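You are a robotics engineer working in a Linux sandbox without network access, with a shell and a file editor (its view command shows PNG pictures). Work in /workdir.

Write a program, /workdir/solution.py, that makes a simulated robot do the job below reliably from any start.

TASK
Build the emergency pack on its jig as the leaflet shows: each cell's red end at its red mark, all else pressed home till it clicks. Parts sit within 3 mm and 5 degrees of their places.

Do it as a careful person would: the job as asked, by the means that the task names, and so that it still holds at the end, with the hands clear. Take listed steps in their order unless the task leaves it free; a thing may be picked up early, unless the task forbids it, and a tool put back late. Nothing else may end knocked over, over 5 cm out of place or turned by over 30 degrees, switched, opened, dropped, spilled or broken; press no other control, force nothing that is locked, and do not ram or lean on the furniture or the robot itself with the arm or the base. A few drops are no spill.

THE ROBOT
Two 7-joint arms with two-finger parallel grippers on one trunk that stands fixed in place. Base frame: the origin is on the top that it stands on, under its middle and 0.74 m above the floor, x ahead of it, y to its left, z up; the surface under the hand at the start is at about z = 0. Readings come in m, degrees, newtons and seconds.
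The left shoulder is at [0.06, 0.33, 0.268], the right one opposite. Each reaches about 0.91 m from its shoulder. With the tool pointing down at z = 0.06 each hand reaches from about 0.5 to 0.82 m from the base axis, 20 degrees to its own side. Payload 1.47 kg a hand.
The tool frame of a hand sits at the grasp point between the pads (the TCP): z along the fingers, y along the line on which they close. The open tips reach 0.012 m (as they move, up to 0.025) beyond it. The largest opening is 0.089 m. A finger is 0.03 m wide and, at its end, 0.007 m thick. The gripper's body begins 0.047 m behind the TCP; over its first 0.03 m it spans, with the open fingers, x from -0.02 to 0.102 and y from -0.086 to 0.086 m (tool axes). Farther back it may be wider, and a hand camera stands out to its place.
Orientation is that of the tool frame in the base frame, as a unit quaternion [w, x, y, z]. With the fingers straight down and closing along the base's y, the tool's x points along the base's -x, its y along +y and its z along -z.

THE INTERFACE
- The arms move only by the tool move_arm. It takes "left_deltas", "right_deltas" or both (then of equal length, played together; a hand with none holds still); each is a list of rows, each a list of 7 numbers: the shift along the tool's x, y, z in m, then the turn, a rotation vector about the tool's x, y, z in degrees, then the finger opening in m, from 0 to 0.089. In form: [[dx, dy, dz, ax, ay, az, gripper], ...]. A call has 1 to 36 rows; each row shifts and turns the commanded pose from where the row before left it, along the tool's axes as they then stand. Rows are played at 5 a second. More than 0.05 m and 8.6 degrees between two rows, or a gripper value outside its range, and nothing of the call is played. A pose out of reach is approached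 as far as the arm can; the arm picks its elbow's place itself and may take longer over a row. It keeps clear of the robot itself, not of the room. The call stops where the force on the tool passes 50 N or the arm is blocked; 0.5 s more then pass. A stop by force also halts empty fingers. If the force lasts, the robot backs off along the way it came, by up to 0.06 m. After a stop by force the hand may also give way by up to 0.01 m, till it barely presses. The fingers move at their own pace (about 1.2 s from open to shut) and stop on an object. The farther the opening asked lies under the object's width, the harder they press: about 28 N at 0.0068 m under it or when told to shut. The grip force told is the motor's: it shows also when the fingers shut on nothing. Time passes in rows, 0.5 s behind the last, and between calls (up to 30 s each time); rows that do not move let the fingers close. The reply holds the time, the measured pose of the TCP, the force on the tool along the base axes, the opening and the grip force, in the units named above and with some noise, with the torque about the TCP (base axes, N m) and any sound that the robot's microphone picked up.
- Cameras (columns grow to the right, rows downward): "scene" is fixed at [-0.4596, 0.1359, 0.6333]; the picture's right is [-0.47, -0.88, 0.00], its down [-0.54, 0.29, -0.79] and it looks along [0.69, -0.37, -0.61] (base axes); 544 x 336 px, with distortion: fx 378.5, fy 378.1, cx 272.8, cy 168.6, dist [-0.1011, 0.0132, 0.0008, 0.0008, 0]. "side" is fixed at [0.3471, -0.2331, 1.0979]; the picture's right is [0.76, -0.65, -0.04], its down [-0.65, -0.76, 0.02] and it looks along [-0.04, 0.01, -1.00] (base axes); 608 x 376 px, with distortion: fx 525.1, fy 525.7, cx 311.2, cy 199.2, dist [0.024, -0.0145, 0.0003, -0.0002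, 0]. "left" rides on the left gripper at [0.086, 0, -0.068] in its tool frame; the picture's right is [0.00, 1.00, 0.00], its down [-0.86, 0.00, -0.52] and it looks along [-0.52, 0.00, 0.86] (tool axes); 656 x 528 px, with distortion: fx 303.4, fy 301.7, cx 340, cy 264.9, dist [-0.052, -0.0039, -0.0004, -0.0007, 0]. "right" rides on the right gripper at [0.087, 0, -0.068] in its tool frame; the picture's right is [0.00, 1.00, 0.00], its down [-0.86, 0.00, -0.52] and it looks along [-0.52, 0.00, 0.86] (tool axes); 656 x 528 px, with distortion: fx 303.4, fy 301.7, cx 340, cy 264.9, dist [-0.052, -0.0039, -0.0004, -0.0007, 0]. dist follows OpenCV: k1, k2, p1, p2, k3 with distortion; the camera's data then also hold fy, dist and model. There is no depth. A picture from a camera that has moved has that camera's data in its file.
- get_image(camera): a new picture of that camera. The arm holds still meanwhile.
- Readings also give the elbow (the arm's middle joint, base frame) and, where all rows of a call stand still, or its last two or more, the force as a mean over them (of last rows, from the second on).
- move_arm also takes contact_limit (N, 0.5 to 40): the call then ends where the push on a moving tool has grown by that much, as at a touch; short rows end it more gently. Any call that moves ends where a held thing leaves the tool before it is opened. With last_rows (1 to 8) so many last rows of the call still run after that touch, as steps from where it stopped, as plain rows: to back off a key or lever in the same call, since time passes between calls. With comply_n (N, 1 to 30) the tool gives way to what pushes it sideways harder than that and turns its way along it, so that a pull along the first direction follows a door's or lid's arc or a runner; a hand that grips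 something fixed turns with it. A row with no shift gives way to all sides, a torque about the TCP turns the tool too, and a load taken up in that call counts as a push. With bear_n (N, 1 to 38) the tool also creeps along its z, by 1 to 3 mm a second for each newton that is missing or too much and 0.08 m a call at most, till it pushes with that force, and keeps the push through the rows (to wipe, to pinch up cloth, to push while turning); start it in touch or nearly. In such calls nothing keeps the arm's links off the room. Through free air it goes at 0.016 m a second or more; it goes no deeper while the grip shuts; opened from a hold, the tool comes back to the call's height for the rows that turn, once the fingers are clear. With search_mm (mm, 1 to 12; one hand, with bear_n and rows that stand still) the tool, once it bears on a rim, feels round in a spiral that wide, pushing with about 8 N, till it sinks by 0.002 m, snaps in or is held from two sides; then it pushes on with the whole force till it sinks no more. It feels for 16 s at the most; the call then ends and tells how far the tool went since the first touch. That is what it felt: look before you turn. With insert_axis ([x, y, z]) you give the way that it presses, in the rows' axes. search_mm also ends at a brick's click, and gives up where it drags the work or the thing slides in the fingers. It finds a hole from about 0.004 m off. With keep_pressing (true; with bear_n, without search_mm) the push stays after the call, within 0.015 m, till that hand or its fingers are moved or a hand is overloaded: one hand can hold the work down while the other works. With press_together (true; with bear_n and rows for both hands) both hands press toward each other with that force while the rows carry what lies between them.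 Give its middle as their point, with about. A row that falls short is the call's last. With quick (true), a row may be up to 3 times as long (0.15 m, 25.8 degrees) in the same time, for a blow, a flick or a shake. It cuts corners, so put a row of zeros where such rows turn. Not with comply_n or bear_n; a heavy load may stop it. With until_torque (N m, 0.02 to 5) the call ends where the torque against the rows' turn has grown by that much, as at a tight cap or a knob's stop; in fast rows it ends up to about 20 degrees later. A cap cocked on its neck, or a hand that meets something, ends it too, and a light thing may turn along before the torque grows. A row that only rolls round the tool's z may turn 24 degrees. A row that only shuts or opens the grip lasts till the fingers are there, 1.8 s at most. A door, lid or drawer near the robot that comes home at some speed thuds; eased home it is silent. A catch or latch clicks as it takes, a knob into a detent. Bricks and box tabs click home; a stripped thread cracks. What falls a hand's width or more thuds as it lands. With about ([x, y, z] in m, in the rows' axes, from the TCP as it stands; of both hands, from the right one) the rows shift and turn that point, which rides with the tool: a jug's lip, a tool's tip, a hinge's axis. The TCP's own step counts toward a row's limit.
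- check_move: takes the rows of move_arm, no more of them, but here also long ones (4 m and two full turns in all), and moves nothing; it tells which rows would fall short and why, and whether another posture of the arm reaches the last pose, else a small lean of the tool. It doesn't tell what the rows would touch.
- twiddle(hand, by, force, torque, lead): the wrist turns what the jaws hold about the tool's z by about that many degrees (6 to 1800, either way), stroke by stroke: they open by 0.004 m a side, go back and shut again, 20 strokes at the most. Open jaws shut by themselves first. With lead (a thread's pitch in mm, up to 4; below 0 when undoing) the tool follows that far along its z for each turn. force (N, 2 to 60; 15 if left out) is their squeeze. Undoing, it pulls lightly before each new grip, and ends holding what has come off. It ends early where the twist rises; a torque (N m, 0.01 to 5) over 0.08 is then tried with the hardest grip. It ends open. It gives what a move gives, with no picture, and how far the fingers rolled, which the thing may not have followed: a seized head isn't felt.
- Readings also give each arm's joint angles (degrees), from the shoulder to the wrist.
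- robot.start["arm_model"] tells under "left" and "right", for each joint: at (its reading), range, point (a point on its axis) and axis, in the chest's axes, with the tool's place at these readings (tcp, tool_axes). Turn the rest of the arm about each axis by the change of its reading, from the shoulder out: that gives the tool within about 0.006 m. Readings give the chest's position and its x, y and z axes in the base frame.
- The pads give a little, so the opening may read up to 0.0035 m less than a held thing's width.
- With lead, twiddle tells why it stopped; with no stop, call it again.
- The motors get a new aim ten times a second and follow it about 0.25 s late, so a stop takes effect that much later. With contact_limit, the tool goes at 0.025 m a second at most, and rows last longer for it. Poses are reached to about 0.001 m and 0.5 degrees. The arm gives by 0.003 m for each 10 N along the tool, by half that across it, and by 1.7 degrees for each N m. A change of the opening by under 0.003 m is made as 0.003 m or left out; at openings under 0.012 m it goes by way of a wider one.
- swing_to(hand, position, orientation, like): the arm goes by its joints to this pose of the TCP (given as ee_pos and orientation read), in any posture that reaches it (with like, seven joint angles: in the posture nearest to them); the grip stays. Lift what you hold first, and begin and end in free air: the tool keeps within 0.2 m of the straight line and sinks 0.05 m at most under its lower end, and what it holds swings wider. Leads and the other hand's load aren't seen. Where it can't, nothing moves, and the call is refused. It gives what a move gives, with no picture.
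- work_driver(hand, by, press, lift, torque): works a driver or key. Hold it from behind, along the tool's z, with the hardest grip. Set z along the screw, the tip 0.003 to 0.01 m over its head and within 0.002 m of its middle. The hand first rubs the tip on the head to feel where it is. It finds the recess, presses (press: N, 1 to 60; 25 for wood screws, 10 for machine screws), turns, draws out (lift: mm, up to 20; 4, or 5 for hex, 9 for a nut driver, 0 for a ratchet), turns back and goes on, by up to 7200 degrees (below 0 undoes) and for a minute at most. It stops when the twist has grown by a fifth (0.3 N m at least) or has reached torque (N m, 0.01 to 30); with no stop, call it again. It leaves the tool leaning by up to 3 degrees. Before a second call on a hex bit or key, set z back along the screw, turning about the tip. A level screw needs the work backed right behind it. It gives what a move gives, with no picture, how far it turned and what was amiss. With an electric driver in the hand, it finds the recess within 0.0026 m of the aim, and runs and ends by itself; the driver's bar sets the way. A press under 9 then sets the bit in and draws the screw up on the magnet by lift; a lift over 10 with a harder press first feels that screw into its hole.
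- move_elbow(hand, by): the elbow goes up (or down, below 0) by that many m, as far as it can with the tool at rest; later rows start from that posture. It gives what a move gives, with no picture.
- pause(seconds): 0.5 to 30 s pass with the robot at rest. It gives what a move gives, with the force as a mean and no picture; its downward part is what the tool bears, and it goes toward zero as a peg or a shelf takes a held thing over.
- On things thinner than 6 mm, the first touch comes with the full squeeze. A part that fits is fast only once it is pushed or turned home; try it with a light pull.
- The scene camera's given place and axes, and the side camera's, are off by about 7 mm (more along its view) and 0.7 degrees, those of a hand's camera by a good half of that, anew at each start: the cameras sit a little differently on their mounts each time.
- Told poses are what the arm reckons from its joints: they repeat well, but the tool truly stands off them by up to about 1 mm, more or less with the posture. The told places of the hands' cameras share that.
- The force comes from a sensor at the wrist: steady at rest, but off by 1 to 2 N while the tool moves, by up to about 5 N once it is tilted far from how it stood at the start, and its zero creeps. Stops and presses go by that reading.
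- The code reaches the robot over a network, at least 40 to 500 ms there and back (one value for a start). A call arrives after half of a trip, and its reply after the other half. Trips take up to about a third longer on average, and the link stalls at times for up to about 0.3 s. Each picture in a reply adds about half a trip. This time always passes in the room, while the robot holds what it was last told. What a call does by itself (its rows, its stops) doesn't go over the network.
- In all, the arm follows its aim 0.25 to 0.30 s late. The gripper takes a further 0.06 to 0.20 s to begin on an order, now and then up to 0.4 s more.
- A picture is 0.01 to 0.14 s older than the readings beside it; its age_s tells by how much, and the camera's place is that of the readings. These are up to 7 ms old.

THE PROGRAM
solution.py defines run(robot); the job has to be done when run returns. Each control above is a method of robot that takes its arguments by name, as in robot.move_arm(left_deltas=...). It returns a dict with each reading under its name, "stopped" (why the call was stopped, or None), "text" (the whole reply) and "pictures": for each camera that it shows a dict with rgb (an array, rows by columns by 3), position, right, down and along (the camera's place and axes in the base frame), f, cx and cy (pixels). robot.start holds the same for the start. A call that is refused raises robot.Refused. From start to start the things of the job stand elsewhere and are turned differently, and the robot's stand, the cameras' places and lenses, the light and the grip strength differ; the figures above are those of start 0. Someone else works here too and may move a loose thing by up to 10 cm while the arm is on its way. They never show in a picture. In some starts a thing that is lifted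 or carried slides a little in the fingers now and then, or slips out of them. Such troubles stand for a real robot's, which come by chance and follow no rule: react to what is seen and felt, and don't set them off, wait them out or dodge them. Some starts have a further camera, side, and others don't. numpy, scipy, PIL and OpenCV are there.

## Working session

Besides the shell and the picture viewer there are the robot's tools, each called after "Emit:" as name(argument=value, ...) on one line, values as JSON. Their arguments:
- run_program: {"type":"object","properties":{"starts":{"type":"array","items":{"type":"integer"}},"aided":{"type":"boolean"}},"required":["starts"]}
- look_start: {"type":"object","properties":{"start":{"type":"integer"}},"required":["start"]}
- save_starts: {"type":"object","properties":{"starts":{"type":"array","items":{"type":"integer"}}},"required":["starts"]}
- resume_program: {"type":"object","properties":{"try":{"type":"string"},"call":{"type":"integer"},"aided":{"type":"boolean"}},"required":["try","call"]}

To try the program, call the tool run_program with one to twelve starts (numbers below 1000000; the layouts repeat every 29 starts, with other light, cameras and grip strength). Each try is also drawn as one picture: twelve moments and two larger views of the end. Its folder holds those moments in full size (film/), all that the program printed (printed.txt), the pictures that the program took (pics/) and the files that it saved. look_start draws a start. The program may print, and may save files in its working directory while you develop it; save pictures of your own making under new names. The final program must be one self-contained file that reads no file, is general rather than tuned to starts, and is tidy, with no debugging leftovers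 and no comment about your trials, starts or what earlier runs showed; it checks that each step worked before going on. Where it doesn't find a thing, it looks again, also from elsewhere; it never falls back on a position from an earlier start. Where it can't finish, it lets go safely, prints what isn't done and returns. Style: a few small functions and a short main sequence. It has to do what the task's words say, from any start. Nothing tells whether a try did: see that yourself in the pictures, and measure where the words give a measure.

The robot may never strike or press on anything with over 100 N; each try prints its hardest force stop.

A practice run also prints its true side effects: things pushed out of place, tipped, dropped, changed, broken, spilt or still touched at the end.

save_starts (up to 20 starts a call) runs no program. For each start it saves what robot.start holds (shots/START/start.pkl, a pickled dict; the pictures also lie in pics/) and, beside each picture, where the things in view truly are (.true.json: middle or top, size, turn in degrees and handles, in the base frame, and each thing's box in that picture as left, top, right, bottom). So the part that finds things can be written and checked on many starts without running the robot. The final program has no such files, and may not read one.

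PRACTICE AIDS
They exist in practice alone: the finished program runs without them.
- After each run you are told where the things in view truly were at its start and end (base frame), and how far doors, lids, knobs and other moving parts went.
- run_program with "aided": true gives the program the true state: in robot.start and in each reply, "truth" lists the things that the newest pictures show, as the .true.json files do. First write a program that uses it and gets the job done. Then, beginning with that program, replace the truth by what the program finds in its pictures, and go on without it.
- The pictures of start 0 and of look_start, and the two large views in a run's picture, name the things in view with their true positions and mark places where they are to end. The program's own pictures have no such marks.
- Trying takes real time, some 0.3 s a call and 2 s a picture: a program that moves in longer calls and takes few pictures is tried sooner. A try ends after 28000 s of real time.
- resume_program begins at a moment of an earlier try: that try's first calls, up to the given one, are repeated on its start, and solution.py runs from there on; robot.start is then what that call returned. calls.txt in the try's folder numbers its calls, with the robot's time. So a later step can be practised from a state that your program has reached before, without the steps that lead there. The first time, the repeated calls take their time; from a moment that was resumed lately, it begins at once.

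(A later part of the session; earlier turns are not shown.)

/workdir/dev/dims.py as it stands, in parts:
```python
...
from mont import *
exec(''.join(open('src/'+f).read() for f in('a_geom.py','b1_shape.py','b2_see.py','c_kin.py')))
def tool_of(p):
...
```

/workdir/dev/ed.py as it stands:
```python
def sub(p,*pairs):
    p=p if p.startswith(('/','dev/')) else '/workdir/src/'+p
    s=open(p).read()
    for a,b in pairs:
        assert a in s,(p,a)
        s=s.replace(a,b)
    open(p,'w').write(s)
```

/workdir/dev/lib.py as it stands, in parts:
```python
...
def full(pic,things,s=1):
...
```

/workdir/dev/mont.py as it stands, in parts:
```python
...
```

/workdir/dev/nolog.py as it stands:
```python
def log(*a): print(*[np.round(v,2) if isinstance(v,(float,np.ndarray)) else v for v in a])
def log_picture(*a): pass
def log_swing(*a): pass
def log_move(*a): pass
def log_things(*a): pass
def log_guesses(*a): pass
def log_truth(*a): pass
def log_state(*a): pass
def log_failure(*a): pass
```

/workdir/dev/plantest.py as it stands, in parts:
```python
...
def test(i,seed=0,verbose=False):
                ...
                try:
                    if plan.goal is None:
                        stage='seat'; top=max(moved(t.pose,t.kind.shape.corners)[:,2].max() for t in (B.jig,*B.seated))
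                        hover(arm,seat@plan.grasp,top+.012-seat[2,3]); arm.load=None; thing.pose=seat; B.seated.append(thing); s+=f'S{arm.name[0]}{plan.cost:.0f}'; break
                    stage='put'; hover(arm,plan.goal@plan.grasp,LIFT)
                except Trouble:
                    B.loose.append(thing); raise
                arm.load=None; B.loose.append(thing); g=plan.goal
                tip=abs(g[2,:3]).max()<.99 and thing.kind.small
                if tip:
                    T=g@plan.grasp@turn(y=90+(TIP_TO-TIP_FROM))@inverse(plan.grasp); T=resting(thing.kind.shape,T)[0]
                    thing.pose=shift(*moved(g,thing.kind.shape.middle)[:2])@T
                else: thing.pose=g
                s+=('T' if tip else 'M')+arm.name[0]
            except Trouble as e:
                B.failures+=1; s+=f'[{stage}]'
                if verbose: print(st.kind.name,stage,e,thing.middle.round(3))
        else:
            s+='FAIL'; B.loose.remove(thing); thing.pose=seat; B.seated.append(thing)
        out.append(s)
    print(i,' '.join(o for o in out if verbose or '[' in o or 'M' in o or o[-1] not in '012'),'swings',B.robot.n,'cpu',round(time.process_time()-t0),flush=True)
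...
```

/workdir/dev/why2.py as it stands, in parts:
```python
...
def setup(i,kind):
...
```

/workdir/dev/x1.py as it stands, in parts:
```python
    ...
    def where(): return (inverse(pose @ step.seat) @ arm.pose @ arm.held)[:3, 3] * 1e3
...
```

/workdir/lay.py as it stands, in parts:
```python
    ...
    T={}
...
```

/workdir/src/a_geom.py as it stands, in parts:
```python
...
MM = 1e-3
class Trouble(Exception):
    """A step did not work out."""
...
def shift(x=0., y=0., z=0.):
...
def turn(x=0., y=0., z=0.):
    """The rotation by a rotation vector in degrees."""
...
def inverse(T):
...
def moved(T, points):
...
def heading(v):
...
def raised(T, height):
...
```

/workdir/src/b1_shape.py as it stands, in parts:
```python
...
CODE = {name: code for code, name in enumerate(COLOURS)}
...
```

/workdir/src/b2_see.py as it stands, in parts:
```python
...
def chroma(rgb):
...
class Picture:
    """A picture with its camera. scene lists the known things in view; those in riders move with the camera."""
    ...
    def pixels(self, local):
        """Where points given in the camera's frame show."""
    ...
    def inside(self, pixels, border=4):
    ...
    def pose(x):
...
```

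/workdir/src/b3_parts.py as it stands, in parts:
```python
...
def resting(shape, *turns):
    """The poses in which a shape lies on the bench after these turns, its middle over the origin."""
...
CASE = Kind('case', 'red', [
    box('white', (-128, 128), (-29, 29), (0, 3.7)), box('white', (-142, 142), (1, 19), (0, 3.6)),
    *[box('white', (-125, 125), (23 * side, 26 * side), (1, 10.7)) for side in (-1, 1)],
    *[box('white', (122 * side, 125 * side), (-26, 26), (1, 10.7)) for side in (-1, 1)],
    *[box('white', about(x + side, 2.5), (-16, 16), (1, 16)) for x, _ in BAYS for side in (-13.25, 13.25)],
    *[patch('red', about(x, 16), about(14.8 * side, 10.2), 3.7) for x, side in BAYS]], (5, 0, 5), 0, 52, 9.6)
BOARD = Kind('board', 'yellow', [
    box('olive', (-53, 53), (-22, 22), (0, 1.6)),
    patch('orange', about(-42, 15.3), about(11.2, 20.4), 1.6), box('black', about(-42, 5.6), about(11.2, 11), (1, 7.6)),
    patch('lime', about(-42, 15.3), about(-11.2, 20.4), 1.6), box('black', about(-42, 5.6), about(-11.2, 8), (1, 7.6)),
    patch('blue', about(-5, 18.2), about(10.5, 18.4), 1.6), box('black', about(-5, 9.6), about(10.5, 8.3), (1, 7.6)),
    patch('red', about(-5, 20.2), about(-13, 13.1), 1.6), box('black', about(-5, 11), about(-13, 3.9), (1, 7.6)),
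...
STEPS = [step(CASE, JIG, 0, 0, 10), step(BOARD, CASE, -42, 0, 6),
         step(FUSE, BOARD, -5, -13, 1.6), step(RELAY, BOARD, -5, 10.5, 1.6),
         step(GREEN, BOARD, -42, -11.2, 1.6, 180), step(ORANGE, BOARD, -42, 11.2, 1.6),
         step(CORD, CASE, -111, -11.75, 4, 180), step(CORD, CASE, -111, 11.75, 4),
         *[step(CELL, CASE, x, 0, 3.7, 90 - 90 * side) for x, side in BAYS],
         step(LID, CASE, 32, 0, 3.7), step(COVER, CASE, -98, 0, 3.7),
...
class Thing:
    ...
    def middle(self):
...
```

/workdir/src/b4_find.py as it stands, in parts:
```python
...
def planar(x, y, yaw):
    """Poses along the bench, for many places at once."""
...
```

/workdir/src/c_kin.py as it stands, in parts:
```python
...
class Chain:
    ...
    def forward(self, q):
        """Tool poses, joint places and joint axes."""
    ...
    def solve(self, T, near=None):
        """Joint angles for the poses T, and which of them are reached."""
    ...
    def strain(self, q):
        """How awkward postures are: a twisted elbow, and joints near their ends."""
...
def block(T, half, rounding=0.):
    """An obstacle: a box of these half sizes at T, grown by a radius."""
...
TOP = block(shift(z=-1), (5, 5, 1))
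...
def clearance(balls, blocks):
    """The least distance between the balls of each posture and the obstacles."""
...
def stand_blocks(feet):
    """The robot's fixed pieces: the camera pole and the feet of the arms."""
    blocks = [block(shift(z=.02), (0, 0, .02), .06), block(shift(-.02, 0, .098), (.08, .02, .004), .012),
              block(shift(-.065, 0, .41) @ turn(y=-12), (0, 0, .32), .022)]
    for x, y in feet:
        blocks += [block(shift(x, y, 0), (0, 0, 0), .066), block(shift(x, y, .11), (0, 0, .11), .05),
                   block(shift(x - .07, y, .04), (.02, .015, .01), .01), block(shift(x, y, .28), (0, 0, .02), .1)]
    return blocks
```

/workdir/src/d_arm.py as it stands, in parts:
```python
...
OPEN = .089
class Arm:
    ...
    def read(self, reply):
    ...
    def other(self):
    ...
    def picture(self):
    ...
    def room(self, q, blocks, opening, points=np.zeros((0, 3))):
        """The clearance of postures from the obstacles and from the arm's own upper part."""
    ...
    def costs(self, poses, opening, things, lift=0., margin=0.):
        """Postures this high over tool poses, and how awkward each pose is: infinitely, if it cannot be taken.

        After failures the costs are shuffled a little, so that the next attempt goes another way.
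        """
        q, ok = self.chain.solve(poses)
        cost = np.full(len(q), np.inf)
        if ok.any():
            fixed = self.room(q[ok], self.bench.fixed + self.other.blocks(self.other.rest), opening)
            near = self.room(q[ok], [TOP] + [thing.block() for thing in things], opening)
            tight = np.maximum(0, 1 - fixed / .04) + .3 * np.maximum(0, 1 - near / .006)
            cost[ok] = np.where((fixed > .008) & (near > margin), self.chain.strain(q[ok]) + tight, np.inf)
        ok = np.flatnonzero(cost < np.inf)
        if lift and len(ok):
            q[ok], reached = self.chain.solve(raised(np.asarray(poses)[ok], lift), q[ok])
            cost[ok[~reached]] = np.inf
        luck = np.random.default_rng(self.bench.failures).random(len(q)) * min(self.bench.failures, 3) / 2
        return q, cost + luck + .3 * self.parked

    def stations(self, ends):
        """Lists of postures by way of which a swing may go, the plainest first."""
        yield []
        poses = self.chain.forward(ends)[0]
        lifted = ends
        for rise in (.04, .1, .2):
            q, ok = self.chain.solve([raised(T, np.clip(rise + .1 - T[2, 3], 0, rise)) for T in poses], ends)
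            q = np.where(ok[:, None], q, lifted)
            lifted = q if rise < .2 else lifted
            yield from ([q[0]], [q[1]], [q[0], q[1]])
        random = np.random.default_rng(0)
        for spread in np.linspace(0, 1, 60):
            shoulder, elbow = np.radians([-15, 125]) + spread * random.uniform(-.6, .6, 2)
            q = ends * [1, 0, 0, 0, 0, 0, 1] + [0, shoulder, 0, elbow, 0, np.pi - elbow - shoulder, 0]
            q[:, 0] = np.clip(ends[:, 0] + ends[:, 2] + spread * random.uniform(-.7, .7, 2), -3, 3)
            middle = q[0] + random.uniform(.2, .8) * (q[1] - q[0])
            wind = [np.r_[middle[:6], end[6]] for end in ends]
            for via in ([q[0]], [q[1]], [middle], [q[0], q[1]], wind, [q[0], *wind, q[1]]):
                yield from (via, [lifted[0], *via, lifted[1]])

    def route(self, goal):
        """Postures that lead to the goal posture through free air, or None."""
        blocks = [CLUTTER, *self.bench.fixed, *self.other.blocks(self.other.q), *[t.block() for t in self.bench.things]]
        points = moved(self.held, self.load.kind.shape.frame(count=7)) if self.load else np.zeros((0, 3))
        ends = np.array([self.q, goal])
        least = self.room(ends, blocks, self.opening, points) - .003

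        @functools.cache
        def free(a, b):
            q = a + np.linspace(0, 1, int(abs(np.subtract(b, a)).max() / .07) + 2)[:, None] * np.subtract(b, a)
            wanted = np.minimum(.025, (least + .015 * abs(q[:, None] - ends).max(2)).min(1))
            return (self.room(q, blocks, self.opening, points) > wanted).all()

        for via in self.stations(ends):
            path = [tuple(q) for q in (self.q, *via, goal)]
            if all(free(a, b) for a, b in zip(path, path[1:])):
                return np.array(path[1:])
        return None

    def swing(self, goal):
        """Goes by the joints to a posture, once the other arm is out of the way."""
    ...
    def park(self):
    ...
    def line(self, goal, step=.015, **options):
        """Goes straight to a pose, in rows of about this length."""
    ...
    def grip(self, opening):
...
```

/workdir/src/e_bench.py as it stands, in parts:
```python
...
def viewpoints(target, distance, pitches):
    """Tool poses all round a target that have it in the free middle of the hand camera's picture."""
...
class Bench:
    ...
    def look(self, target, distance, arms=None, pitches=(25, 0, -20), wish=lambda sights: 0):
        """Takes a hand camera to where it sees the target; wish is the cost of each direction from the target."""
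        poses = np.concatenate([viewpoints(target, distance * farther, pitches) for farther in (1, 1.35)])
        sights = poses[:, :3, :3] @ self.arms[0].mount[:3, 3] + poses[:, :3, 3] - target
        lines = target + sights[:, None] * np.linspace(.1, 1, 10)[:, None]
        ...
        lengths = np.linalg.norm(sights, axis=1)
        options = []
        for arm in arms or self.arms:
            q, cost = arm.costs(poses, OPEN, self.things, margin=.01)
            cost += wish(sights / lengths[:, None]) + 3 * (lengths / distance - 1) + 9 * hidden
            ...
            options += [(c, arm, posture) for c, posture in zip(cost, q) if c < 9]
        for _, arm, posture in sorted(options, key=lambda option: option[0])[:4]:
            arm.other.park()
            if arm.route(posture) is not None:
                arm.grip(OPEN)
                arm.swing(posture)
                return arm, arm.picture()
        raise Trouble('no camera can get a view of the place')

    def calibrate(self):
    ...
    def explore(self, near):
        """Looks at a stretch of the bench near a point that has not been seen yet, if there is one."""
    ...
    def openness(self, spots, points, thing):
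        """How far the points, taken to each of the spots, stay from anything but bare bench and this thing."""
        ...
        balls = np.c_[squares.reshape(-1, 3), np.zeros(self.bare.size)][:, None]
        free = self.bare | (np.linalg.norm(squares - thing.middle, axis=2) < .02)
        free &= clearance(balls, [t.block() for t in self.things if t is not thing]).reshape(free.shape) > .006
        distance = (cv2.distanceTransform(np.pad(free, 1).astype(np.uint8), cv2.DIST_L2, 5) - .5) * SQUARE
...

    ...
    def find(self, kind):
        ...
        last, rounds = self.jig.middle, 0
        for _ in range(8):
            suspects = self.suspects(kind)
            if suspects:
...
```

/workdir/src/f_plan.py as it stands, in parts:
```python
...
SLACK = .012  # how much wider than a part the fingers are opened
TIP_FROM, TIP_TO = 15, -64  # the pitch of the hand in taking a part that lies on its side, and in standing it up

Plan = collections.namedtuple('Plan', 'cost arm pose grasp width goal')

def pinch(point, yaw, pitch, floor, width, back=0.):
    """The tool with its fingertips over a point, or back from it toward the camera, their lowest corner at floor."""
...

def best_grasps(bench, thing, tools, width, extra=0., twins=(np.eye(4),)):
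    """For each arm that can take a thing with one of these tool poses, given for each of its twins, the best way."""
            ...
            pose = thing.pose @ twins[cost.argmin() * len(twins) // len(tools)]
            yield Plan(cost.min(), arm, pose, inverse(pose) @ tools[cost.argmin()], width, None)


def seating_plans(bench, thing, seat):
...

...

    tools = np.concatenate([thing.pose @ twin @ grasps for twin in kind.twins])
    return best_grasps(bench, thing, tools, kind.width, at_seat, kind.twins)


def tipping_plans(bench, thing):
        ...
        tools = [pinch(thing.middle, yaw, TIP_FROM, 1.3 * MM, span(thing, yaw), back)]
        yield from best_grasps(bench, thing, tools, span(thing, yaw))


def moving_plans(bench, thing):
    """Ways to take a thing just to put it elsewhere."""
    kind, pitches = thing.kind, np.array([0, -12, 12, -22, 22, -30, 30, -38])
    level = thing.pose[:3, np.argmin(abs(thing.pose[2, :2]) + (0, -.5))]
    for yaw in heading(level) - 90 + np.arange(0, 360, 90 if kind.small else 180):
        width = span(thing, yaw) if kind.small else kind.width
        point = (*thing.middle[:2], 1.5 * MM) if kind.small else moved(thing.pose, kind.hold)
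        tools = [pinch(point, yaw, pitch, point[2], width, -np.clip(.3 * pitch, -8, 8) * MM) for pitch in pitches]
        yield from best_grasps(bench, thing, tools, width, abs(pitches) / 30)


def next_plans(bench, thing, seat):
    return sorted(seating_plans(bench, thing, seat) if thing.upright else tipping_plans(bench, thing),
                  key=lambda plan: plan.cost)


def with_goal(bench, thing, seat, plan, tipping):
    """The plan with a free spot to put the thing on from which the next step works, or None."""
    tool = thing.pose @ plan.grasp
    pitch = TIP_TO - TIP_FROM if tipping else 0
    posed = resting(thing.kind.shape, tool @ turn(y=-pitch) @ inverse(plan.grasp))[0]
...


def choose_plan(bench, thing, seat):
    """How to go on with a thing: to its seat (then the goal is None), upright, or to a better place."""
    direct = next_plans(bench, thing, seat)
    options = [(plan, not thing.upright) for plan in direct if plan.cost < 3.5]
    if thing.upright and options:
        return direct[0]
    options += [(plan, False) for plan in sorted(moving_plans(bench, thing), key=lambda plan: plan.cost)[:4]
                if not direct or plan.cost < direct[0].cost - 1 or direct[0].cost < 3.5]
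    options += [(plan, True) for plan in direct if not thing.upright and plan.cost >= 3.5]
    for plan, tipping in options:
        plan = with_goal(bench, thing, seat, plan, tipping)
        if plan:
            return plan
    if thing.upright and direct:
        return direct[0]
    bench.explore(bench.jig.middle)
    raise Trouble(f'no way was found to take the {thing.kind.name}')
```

View /workdir/view/a.png

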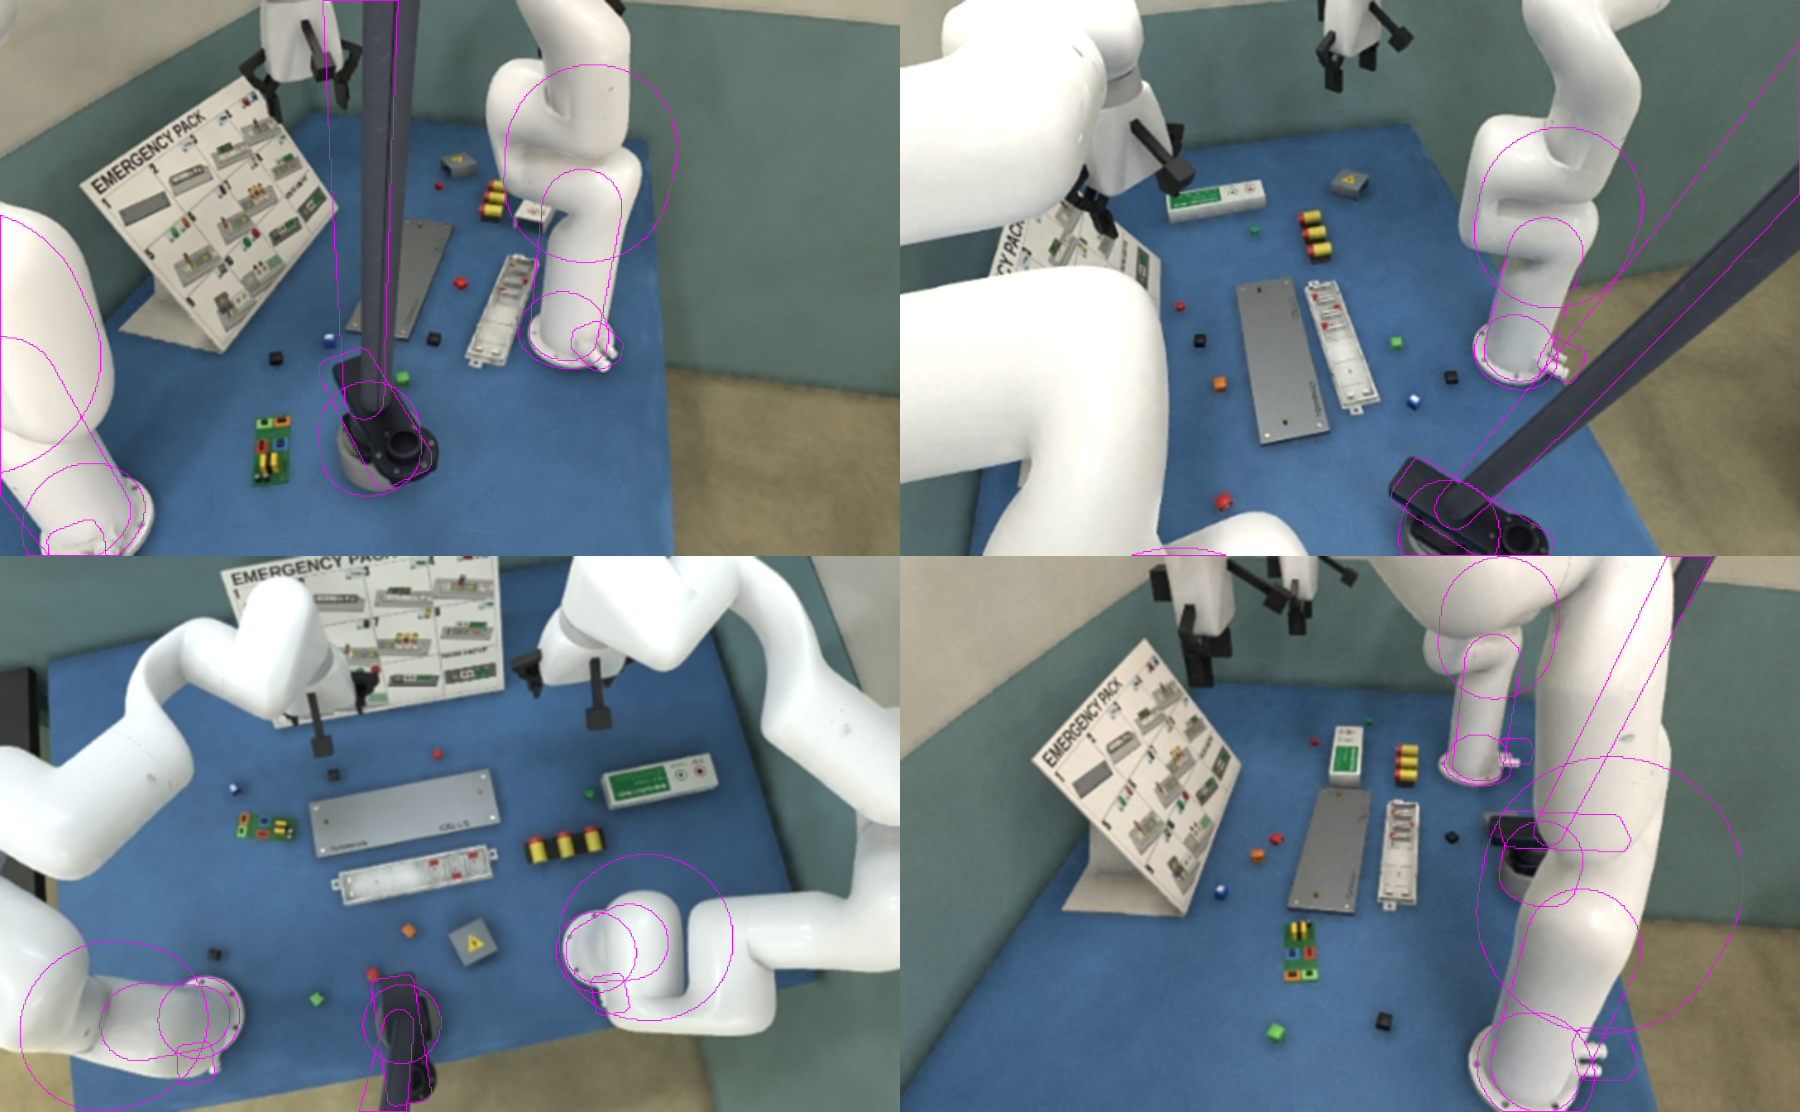

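```bash
cd /workdir; export OMP_NUM_THREADS=1; ls shots | wc -l; ./r <<'E'
from lib import *
xs,ys,zs=np.arange(-.35,.121,.005),np.arange(-.25,.121,.005),np.arange(0.0025,.8,.005)
V=np.stack(np.meshgrid(xs,ys,zs,indexing='ij'),-1).astype(np.float32); P=V.reshape(-1,3)
bg=np.zeros(len(P)); fg=np.zeros(len(P))
for i in sorted(os.listdir('shots'),key=int):
    st=pickle.load(open(f'shots/{i}/start.pkl','rb'))
    for c,d in st['pictures'].items():
        pic=Picture(d); rgb=pic.rgb; ch=chroma(rgb); L=rgb.mean(2)
        isbg=(pic.classes==CODE['bench'])&(ch[...,2]-ch[...,0]>.17)|(ch[...,1]-ch[...,0]>.06)&(ch[...,1]>=ch[...,2]-.02)&(L>35)|(ch[...,0]-ch[...,2]>.08)
        isfg=~isbg&(L<115)
        loc=moved(inverse(pic.camera),P); px=pic.pixels(loc); ok=pic.inside(px,0)&(loc[:,2]>.05)&((loc[:,:2]**2).sum(1)<2*loc[:,2]**2)
        x,y=(px[ok]+.5).astype(int).T; bg[ok]+=isbg[y,x]; fg[ok]+=isfg[y,x]
S=(fg/(fg+bg+1.5)).reshape(V.shape[:3]); np.save('/tmp/pole.npy',S)
def show(a): return cv2.resize((np.clip((a-.4)/.55,0,1)*255).astype(np.uint8),None,fx=5,fy=5,interpolation=0)
a=show(S.max(1).T[::-1]); b=show(S.max(0).T[::-1])
cv2.imwrite('view/a.png',np.hstack([a,255+0*a[:,:4],b]))
for k in range(0,len(zs),4):
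    m=S[:,:,k]>.72
    if m.any(): print(round(zs[k],3),'x',xs[m.any(1)][[0,-1]].round(3),'y',ys[m.any(0)][[0,-1]].round(3),'max',S[:,:,k].max().round(2))
E
```

```text
40
0.002 x [-0.325  0.055] y [-0.25  0.05] max 0.98
0.022 x [-0.225  0.06 ] y [-0.055  0.095] max 0.98
0.042 x [-0.25   0.055] y [-0.055  0.065] max 0.98
0.062 x [-0.275  0.05 ] y [-0.05  0.1 ] max 0.98
0.082 x [-0.34   0.065] y [-0.045  0.11 ] max 0.98
0.102 x [-0.35  0.07] y [-0.205  0.045] max 0.98
0.122 x [-0.33   0.055] y [-0.035  0.11 ] max 0.98
0.142 x [-0.305  0.025] y [-0.03   0.115] max 0.97
0.162 x [-0.35  0.01] y [-0.03  0.12] max 0.98
0.182 x [-0.27   0.005] y [-0.04   0.055] max 0.98
0.202 x [-0.35   0.005] y [-0.03  0.12] max 0.96
0.222 x [-0.35 -0.01] y [-0.23  0.11] max 0.97
0.242 x [-0.35  -0.015] y [-0.235  0.12 ] max 0.98
0.262 x [-0.35 -0.02] y [-0.245  0.12 ] max 0.98
0.282 x [-0.35  -0.025] y [-0.235  0.12 ] max 0.96
0.302 x [-0.35 -0.03] y [-0.25  0.12] max 0.98
0.322 x [-0.35  -0.035] y [-0.25  0.1 ] max 0.98
0.342 x [-0.35 -0.04] y [-0.25  0.11] max 0.97
0.362 x [-0.345 -0.04 ] y [-0.225  0.12 ] max 0.97
0.382 x [-0.35   0.025] y [-0.25  0.12] max 0.97
0.402 x [-0.35 -0.05] y [-0.205  0.08 ] max 0.97
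0.422 x [-0.35 -0.06] y [-0.18  0.09] max 0.97
0.442 x [-0.345 -0.06 ] y [-0.13   0.085] max 0.97
0.462 x [-0.35 -0.06] y [-0.185  0.115] max 0.96
0.482 x [-0.35  -0.055] y [-0.16   0.115] max 0.96
0.502 x [-0.35  -0.065] y [-0.12  0.11] max 0.96
0.522 x [-0.35  -0.065] y [-0.135  0.12 ] max 0.96
0.542 x [-0.35 -0.07] y [-0.175  0.12 ] max 0.95
0.562 x [-0.305 -0.065] y [-0.055  0.12 ] max 0.95
0.582 x [-0.305 -0.09 ] y [-0.075  0.12 ] max 0.94
0.602 x [-0.2   -0.095] y [-0.235  0.12 ] max 0.93
0.622 x [-0.19 -0.08] y [-0.1   0.12] max 0.92
0.642 x [-0.185 -0.075] y [-0.115  0.12 ] max 0.91
0.662 x [-0.185 -0.08 ] y [-0.25  0.12] max 0.9
0.682 x [-0.2   -0.095] y [-0.175  0.12 ] max 0.87
0.702 x [-0.175 -0.07 ] y [-0.215  0.07 ] max 0.86
0.722 x [-0.17  -0.085] y [-0.1    0.075] max 0.86
0.742 x [-0.16 -0.08] y [-0.105  0.065] max 0.86
0.762 x [-0.14  -0.055] y [-0.14   0.065] max 0.87
0.782 x [-0.135 -0.055] y [-0.12  0.06] max 0.87
```

View /workdir/view/a.png

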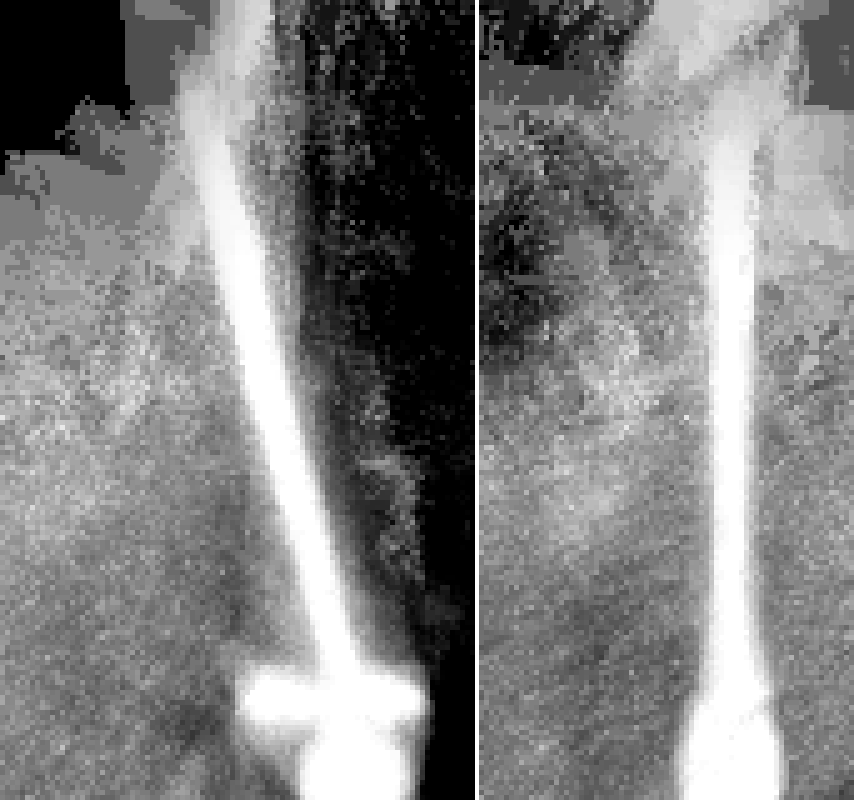

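```bash
cd /workdir; ./r <<'E'
import numpy as np,cv2
S=np.load('/tmp/pole.npy'); xs,ys,zs=np.arange(-.35,.121,.005),np.arange(-.25,.121,.005),np.arange(0.0025,.8,.005)
ims=[]
for k in list(range(0,28,2))+[40,80]:
    a=S[40:,30:71,k].T[::-1]
    im=cv2.resize((np.clip((a-.4)/.55,0,1)*255).astype(np.uint8),None,fx=6,fy=6,interpolation=0); im=cv2.cvtColor(im,cv2.COLOR_GRAY2BGR)
    for x in (-.1,-.05,0,.05,.1): cv2.line(im,(int((x+.15)*1200+3),0),(int((x+.15)*1200+3),300),(0,0,255),1)
    for y in (-.05,0,.05): cv2.line(im,(0,int((.1-y)*1200+3)),(400,int((.1-y)*1200+3)),(0,0,255),1)
    cv2.putText(im,f'{zs[k]:.3f}',(5,20),0,.6,(0,255,0),2); ims.append(im)
cv2.imwrite('view/a.png',np.vstack([np.hstack(ims[k:k+4]) for k in range(0,16,4)]))
E
```

```text
(no output)
```

View /workdir/view/a.png

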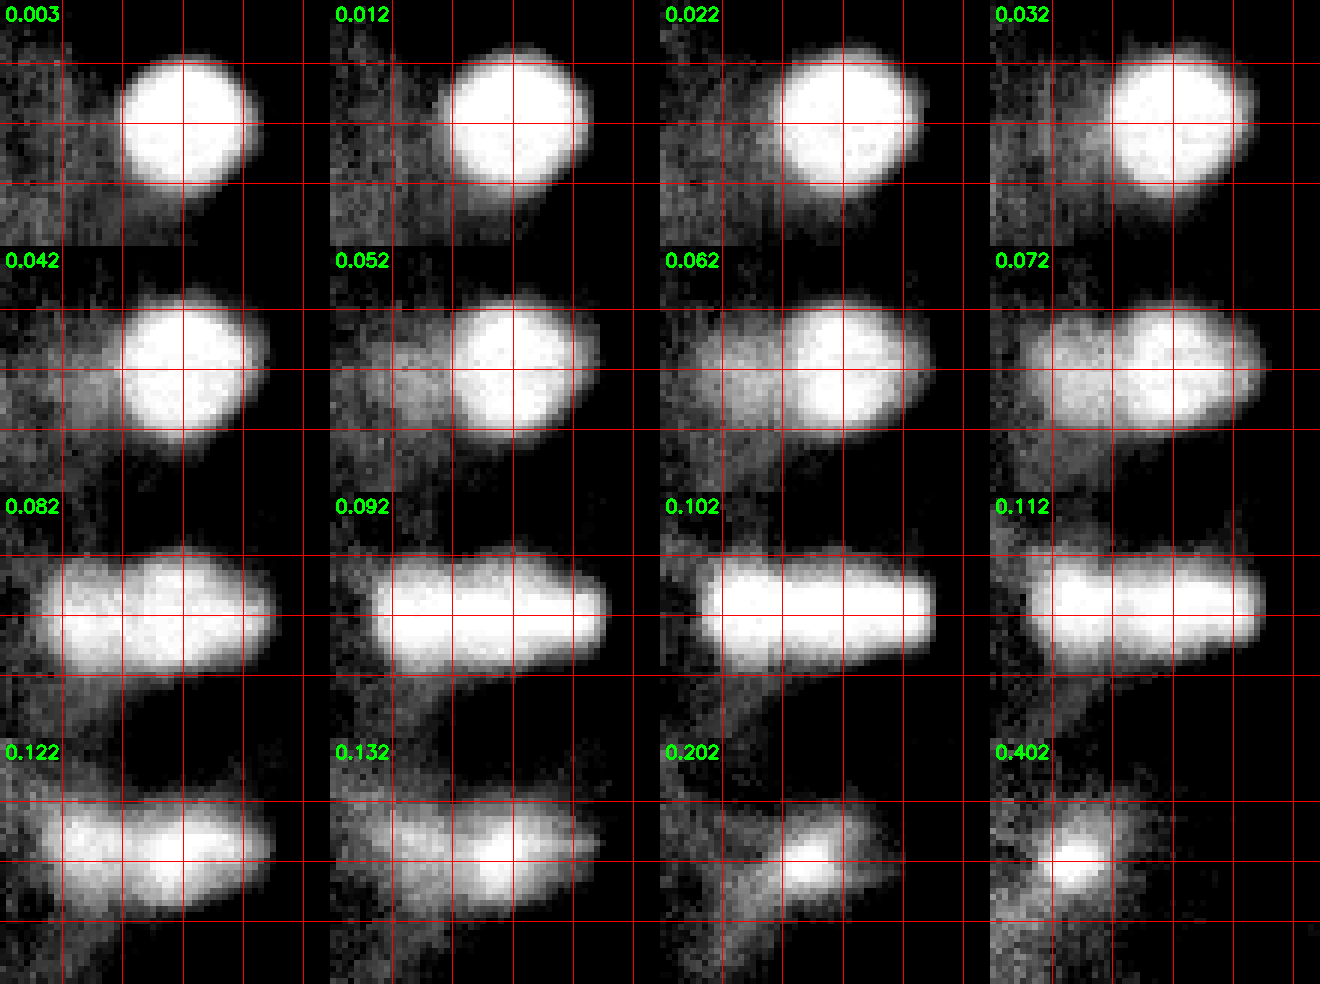

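```bash
cd /workdir; export OMP_NUM_THREADS=1; ./r <<'E'
from ed import sub
sub('c_kin.py',("""    blocks = [block(shift(z=.02), (0, 0, .02), .06), block(shift(-.02, 0, .098), (.08, .02, .004), .012),
              block(shift(-.065, 0, .41) @ turn(y=-12), (0, 0, .32), .022)]
""","""    blocks = [block(shift(z=.02), (0, 0, .02), .057), block(shift(-.02, 0, .1), (.085, .018, .005), .009),
              block(shift(-.077, 0, .1), (0, 0, 0), .043), block(shift(-.08, 0, .41) @ turn(y=-14), (0, 0, .32), .022)]
"""))
sub('d_arm.py',("""        q, ok = self.chain.solve(poses)
        cost = np.full(len(q), np.inf)
        if ok.any():
            fixed = self.room(q[ok], self.bench.fixed + self.other.blocks(self.other.rest), opening)
            near = self.room(q[ok], [TOP] + [thing.block() for thing in things], opening)
            tight = np.maximum(0, 1 - fixed / .04) + .3 * np.maximum(0, 1 - near / .006)
            cost[ok] = np.where((fixed > .008) & (near > margin), self.chain.strain(q[ok]) + tight, np.inf)
        ok = np.flatnonzero(cost < np.inf)
        if lift and len(ok):
            q[ok], reached = self.chain.solve(raised(np.asarray(poses)[ok], lift), q[ok])
            cost[ok[~reached]] = np.inf
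""","""        low, ok = self.chain.solve(poses)
        q, cost = low.copy(), np.full(len(low), np.inf)
        if lift and ok.any():
            q[ok], ok[ok.copy()] = self.chain.solve(raised(np.asarray(poses)[ok], lift), low[ok])
        if ok.any():
            blocks = self.bench.fixed + self.other.blocks(self.other.rest)
            fixed = np.min([self.room(each[ok], blocks, opening) for each in ([low, q] if lift else [q])], 0)
            near = self.room(low[ok], [TOP] + [thing.block() for thing in things], opening)
            tight = 1.5 * np.maximum(0, 1 - fixed / .04) ** 2 + .3 * np.maximum(0, 1 - near / .006)
            cost[ok] = np.where((fixed > .006) & (near > margin), self.chain.strain(low[ok]) + tight, np.inf)
"""),
("""        lifted = ends
        for rise in (.04, .1, .2):
            q, ok = self.chain.solve([raised(T, np.clip(rise + .1 - T[2, 3], 0, rise)) for T in poses], ends)
            q = np.where(ok[:, None], q, lifted)
            lifted = q if rise < .2 else lifted
            yield from ([q[0]], [q[1]], [q[0], q[1]])
        random = np.random.default_rng(0)
        for spread in np.linspace(0, 1, 60):
""","""        exits = [self.exits(q, T, free) for q, T in zip(ends, poses)]
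        yield from ([q] for q in exits[0] + exits[1])
        yield from itertools.product(*exits)
        random = np.random.default_rng(0)
        for spread in np.linspace(0, 1, 60):
"""),
("""                yield from (via, [lifted[0], *via, lifted[1]])
""","""                yield from (via, [*exits[0][:1], *via, *exits[1][:1]], [*exits[0][-1:], *via, *exits[1][-1:]])
"""),
("""    def stations(self, ends):
""","""    def exits(self, q, free):
        \"\"\"Postures to which the hand can withdraw from a posture: upward, backward, or away from the arm's foot.\"\"\"
        T = self.chain.forward(q)[0][0]
        outward = np.r_[T[:2, 3] - self.chain.foot, .1]
        ways = np.array([(0, 0, 1), -T[:3, 2], outward / np.linalg.norm(outward)])
        postures, ok = self.chain.solve([shift(*way * far) @ T for far in (.05, .12) for way in ways], q)
        return [posture for posture in postures[ok] if free(tuple(q), tuple(posture))]

    def stations(self, ends, free):
"""),
("""        poses = self.chain.forward(ends)[0]
        exits = [self.exits(q, T, free) for q, T in zip(ends, poses)]
""","""        exits = [self.exits(q, free) for q in ends]
"""),
("self.stations(ends):","self.stations(ends, free):"))
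sub('e_bench.py',("""        poses = np.concatenate([viewpoints(target, distance * farther, pitches) for farther in (1, 1.35)])
""","""        for farther, leans in (((1, 1.35), pitches), ((1, 1.5, 2.2), (40, 20, -10, -35, -50, -60))):
            poses = np.concatenate([viewpoints(target, distance * factor, leans) for factor in farther])
            for arm, posture in self.best_views(target, poses, distance, arms or self.arms, wish)[:4]:
                arm.other.park()
                if arm.route(posture) is not None:
                    arm.grip(OPEN)
                    arm.swing(posture)
                    return arm, arm.picture()
        raise Trouble('no camera can get a view of the place')

    def best_views(self, target, poses, distance, arms, wish):
        \"\"\"The arms and postures that take these tool poses with a free sight of the target, the best first.\"\"\"
"""),
("        for arm in arms or self.arms:\n            q, cost","        for arm in arms:\n            q, cost"),
("""        for _, arm, posture in sorted(options, key=lambda option: option[0])[:4]:
            arm.other.park()
            if arm.route(posture) is not None:
                arm.grip(OPEN)
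                arm.swing(posture)
                return arm, arm.picture()
        raise Trouble('no camera can get a view of the place')
""","""        return [option[1:] for option in sorted(options, key=lambda option: option[0])]
"""),
("for _ in range(8):\n            suspects","for _ in range(40):\n            suspects"))
s=open('src/f_plan.py').read()
a=s.index('def moving_plans'); b=s.index('def next_plans')
s=s[:a]+'''def moving_plans(bench, thing):
    """Ways to take a thing just to put it elsewhere: the hand may lean far, and be askew or off its middle."""
    kind = thing.kind
    floor = 1.5 * MM if kind.small else moved(thing.pose, kind.hold)[2] + 3.5 * MM * (kind is BOARD)
    corners = moved(thing.pose, kind.shape.corners)
    level = heading(thing.pose[:3, np.argmin(abs(thing.pose[2, :2]))])
    for skew in range(0, 180, 18):
        frame = turn(z=level + skew)
        solid = moved(inverse(frame), corners[corners[:, 2] > floor])
        middle, (length, width, _) = (solid.min(0) + solid.max(0)) / 2, np.ptp(solid, axis=0)
        if width + SLACK < OPEN:
            ways = np.array(list(itertools.product((0, 180), range(-60, 41, 10), (0, -.04, .04)[:3 if length > .1 else 1])))
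            tools = [pinch(moved(frame, middle + (along, 0, 0)), level + skew + side, pitch, floor, width,
                           -np.clip(.3 * pitch, -10, 10) * MM) for side, pitch, along in ways]
            askew = abs(np.sin(np.radians(2 * skew))) * (len(kind.twins) < 12)
            yield from best_grasps(bench, thing, tools, width, abs(ways[:, 1:]) @ (1 / 40, 10) + 1.5 * askew)


'''+s[b:]
a=s.index('def choose_plan')
s=s[:a]+'''def choose_plan(bench, thing, seat):
    """How to go on with a thing: to its seat (then the goal is None), upright, or to a better place."""
    direct = next_plans(bench, thing, seat)

    def options():
        yield from (plan for plan in direct if plan.cost < AWKWARD)
        moves = sorted(moving_plans(bench, thing), key=lambda plan: plan.cost)
        yield from sorted(direct + [plan._replace(cost=plan.cost + 1) for plan in moves[:6]], key=lambda plan: plan.cost)

    for plan in options():
        plan = plan if plan.purpose == 'seat' else with_goal(bench, thing, seat, plan)
        if plan:
            return plan
    bench.explore(bench.jig.middle)
    raise Trouble(f'no way was found to take the {thing.kind.name}')


'''
open('src/f_plan.py','w').write(s)
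sub('f_plan.py',("'cost arm pose grasp width goal')","'purpose cost arm pose grasp width goal')"),
("TIP_FROM, TIP_TO","AWKWARD = 3.5  # the cost above which it pays to move a part to a better place first\nTIP_FROM, TIP_TO"),
("def best_grasps(bench, thing, tools,","def best_grasps(purpose, bench, thing, tools,"),
("yield Plan(cost.min()","yield Plan(purpose, cost.min()"),
("return best_grasps(bench,","return best_grasps('seat', bench,"),
("yield from best_grasps(bench, thing, tools, span","yield from best_grasps('tip', bench, thing, tools, span"),
("yield from best_grasps(bench, thing, tools, width, abs","yield from best_grasps('move', bench, thing, tools, width, abs"),
("def with_goal(bench, thing, seat, plan, tipping):","def with_goal(bench, thing, seat, plan):"),
("    tool = thing.pose @ plan.grasp\n    pitch = TIP_TO","    tool, tipping = thing.pose @ plan.grasp, plan.purpose == 'tip'\n    pitch = TIP_TO"),
("to its seat (then the goal is None), upright","to its seat, upright"))
sub('dev/plantest.py',("tip=abs(g[2,:3]).max()<.99 and thing.kind.small","tip=plan.purpose=='tip'"),("s+=('T' if tip else 'M')+arm.name[0]","s+=('T' if tip else 'M')+arm.name[0]+('' if tip else f'({np.degrees(np.arcsin((g@plan.grasp)[2,0])):.0f})')"))
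E
(timeout 570 python3 dev/plantest.py 0 0 2 5 6 8 9 > /tmp/p0.txt 2>&1 &) ; timeout 570 python3 dev/plantest.py 0 10 11 12 14 18 > /tmp/p1.txt 2>&1; sleep 20; cat /tmp/p0.txt /tmp/p1.txt
```

```text
0 case:[plan][plan][plan][plan][plan][plan][plan][plan][plan][plan][plan][plan]FAIL boar:Mr(-0)Sl1 fuse:[put][put][put]TlSl1 gree:Ml(-10)TrSl1 oran:Ml(-30)TlSl0 cove:Mr(-0)Sl3 swings 150 cpu 97
2 fuse:Mr(-20)TrSr1 cord:Ml(-0)TlSl0 cord:Mr(-30)TrSr0 swings 132 cpu 23
10 fuse:Ml(-40)TlSl1 gree:Ml(40)TlSl2 swings 134 cpu 21
11 boar:Ml(-20)Sr1 oran:Ml(-0)TlSr1 cord:Ml(-20)TlSr1 swings 143 cpu 21
12 boar:Mr(20)Sr1 oran:Ml(60)TlSr1 cord:Mr(30)TrSr0 cove:Ml(20)Sr1 swings 149 cpu 30
14 rela:Ml(-30)Sl0 gree:Ml(-0)TlSl1 oran:Ml(-30)TlSl0 cord:Ml(60)TlSl0 swings 141 cpu 24
18 oran:Mr(-0)TrSr0 cove:Mr(-40)Sr0 swings 125 cpu 18
```

```bash
cd /workdir; export OMP_NUM_THREADS=1; sleep 60; cat /tmp/p0.txt; ./r <<'E'
from why2 import *
B=setup(0,CASE); thing=[t for t in B.loose if t.kind is CASE][0]; seat=B.jig.pose@STEPS[0].seat
for p in moving_plans(B,thing):
    print(p.arm.name,p.cost,p.width,(thing.pose@p.grasp).round(2)); print(with_goal(B,thing,seat,p))
    plan=p; tool=thing.pose@plan.grasp
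    posed = resting(thing.kind.shape, tool @ inverse(plan.grasp))[0]
    random, squares = np.random.default_rng(0), B.squares.reshape(-1, 3)
    squares = squares[abs(np.linalg.norm(squares[:, :2] - plan.arm.chain.foot, axis=1) - .48) < .24]
    spots = planar(*squares[random.integers(len(squares), size=3000), :2].T, random.uniform(0, 360, 3000))
    r=B.openness(spots, moved(posed, thing.kind.shape.frame()), thing); print(np.sort(r)[::-1][:20], B.bare.mean())
cv2.imwrite('view/a.png',cv2.resize(B.bare[::-1].astype(np.uint8)*255,None,fx=6,fy=6,interpolation=0))
E
```

```text
0 case:[plan][plan][plan][plan][plan][plan][plan][plan][plan][plan][plan][plan]FAIL boar:Mr(-0)Sl1 fuse:[put][put][put]TlSl1 gree:Ml(-10)TrSl1 oran:Ml(-30)TlSl0 cove:Mr(-0)Sl3 swings 150 cpu 97
2 fuse:Mr(-20)TrSr1 cord:Ml(-0)TlSl0 cord:Mr(-30)TrSr0 swings 132 cpu 23
5 fuse:Ml(-40)TlSl0 rela:Ml(-30)Sl0 oran:Ml(-30)TrSl1 swings 140 cpu 19
6 rela:Ml(60)Sl0 swings 142 cpu 22
8 cell:Sl3 cove:Ml(-10)Sl0 swings 128 cpu 17
9 lid:Mr(50)Sr0 cove:Mr(40)Sr0 swings 123 cpu 18
right 3.5701887852063394 0.051999999999999984 [[-0.35  0.72 -0.6   0.2 ]
 [ 0.36  0.69  0.62 -0.32]
 [ 0.87  0.   -0.5   0.03]
 [ 0.    0.    0.    1.  ]]
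None
[0.01637318 0.0154385  0.0125     0.01219336 0.01185351 0.0115625  0.0109375  0.0103125  0.01       0.0096875  0.0090625  0.00834012 0.00819727 0.00804566 0.00768256 0.0065625  0.0065625  0.00625
 0.00605655 0.0059375 ] 0.3907158430232558
```

View /workdir/view/a.png

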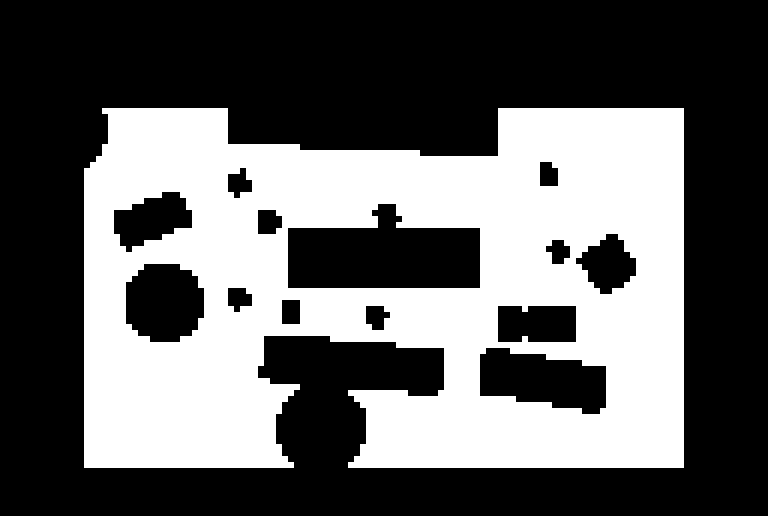

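```bash
cd /workdir; export OMP_NUM_THREADS=1; ./r <<'E'
from ed import sub
sub('e_bench.py',("""        free = self.bare | (np.linalg.norm(squares - thing.middle, axis=2) < .02)
""","""        free = self.bare | (clearance(balls, [thing.block()]).reshape(self.bare.shape) < .015)
"""),("for t in self.things if t is not thing]).reshape(free.shape) > .006","for t in self.things if t is not thing] + self.tall).reshape(free.shape) > .006"))
sub('f_plan.py',("""    spots = planar(*squares[random.integers(len(squares), size=3000), :2].T, random.uniform(0, 360, 3000))
""","""    spots = np.r_[planar(*squares[random.integers(len(squares), size=3000), :2].T, random.uniform(0, 360, 3000)),
                  planar(*random.normal((*thing.middle[:2], 0), (.08, .08, 10), (1500, 3)).T)]
"""))
E
./r <<'E'
from plantest import *
test(0,0,True)
E
```

```text
Still running in the background as job /tmp/bash_jobs.1000/2951dd5e8220 (pid 4510).
```

```bash
cd /workdir; cat /tmp/bash_jobs.1000/2951dd5e8220/stdout; ps aux --sort=-%cpu | head -5; uptime; cat r; nproc; cat /sys/fs/cgroup/cpu.max
```

```text
USER       PID %CPU %MEM    VSZ   RSS TTY      STAT START   TIME COMMAND
root         1  0.2  0.3  65340 13524 ?        S<Ll 11:22   0:35 /process_api --firecracker-init --addr 0.0.0.0:2024 --max-ws-buffer-size 32768 --block-local-connections --log-vsock-port 5002 --control-vsock-port 5001 --listen-vsock-port 2024 --tcp-readiness-only --auth-required
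root      4634  0.0  0.0      0     0 ?        I    15:17   0:00 [kdamond.0]
 15:17:35 up  3:54,  0 users,  load average: 1.00, 1.00, 0.92
#!/bin/bash
cd /workdir; cat > /tmp/t_$$.py; OMP_NUM_THREADS=1 PYTHONPATH=$PYTHONPATH:/workdir/dev python3 /tmp/t_$$.py "$@"
2cat: /sys/fs/cgroup/cpu.max: No such file or directory
```

```bash
cd /workdir; kill -INT 4517; sleep 2; cat /tmp/bash_jobs.1000/2951dd5e8220/stdout; tail -30 /tmp/bash_jobs.1000/2951dd5e8220/stderr; ps aux --sort=-%cpu | head -3
```

```text
case plan no way was found to take the case [ 0.169 -0.284  0.008]
case plan no way was found to take the case [ 0.169 -0.284  0.008]
case plan no way was found to take the case [ 0.169 -0.284  0.008]
case plan no way was found to take the case [ 0.169 -0.284  0.008]
case plan no way was found to take the case [ 0.169 -0.284  0.008]
case plan no way was found to take the case [ 0.169 -0.284  0.008]
case plan no way was found to take the case [ 0.169 -0.284  0.008]
case plan no way was found to take the case [ 0.169 -0.284  0.008]
case plan no way was found to take the case [ 0.169 -0.284  0.008]
case plan no way was found to take the case [ 0.169 -0.284  0.008]
case plan no way was found to take the case [ 0.169 -0.284  0.008]
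case plan no way was found to take the case [ 0.169 -0.284  0.008]
board plan no way was found to take the board [0.075 0.118 0.009]
board plan no way was found to take the board [0.075 0.118 0.009]
board plan no way was found to take the board [0.075 0.118 0.009]
fuse put the left arm has no free way [ 0.251 -0.249  0.006]
cord grip look no camera can get a view of the place [-0.159 -0.154  0.009]
cord grip look no camera can get a view of the place [-0.159 -0.154  0.009]
    ~~~~^^^^^^^^^^
  File "/workdir/dev/plantest.py", line 16, in test
    B.close_look(thing)
    ~~~~~~~~~~~~^^^^^^^
  File "/workdir/src/e_bench.py", line 247, in close_look
    return self.look(thing.middle, .09 + .4 * thing.kind.shape.size.max(), pitches=(25, 5, -20),
           ~~~~~~~~~^^^^^^^^^^^^^^^^^^^^^^^^^^^^^^^^^^^^^^^^^^^^^^^^^^^^^^^^^^^^^^^^^^^^^^^^^^^^
                     wish=lambda sights: thing.kind.small * 5 * np.maximum(0, sights[:, 2] - .7))[1]
                     ^^^^^^^^^^^^^^^^^^^^^^^^^^^^^^^^^^^^^^^^^^^^^^^^^^^^^^^^^^^^^^^^^^^^^^^^^^^^
  File "/workdir/src/e_bench.py", line 137, in look
    if arm.route(posture) is not None:
       ~~~~~~~~~^^^^^^^^^
  File "/workdir/src/d_arm.py", line 128, in route
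    if all(free(a, b) for a, b in zip(path, path[1:])):
       ~~~^^^^^^^^^^^^^^^^^^^^^^^^^^^^^^^^^^^^^^^^^^^^
  File "/workdir/src/d_arm.py", line 128, in <genexpr>
    if all(free(a, b) for a, b in zip(path, path[1:])):
           ~~~~^^^^^^
  File "/workdir/src/d_arm.py", line 124, in free
    return (self.room(q, blocks, self.opening, points) > wanted).all()
            ~~~~~~~~~^^^^^^^^^^^^^^^^^^^^^^^^^^^^^^^^^
  File "/workdir/src/d_arm.py", line 69, in room
    return np.minimum(own.min((1, 2)), clearance(np.concatenate([hand, links[:, 2:]], 1), blocks))
                                       ~~~~~~~~~^^^^^^^^^^^^^^^^^^^^^^^^^^^^^^^^^^^^^^^^^^^^^^^^^
  File "/workdir/src/c_kin.py", line 113, in clearance
    distance = np.sqrt((outside * outside).sum(2)) + np.minimum(d.max(2), 0)
                       ~~~~~~~~~~~~~~~~~~~~~~~^^^
    return umr_sum(a, axis, dtype, out, keepdims, initial, where)
KeyboardInterrupt
USER       PID %CPU %MEM    VSZ   RSS TTY      STAT START   TIME COMMAND
root         1  0.2  0.3  65336 13524 ?        S<Ll 11:22   0:35 /process_api --firecracker-init --addr 0.0.0.0:2024 --max-ws-buffer-size 32768 --block-local-connections --log-vsock-port 5002 --control-vsock-port 5001 --listen-vsock-port 2024 --tcp-readiness-only --auth-required
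```

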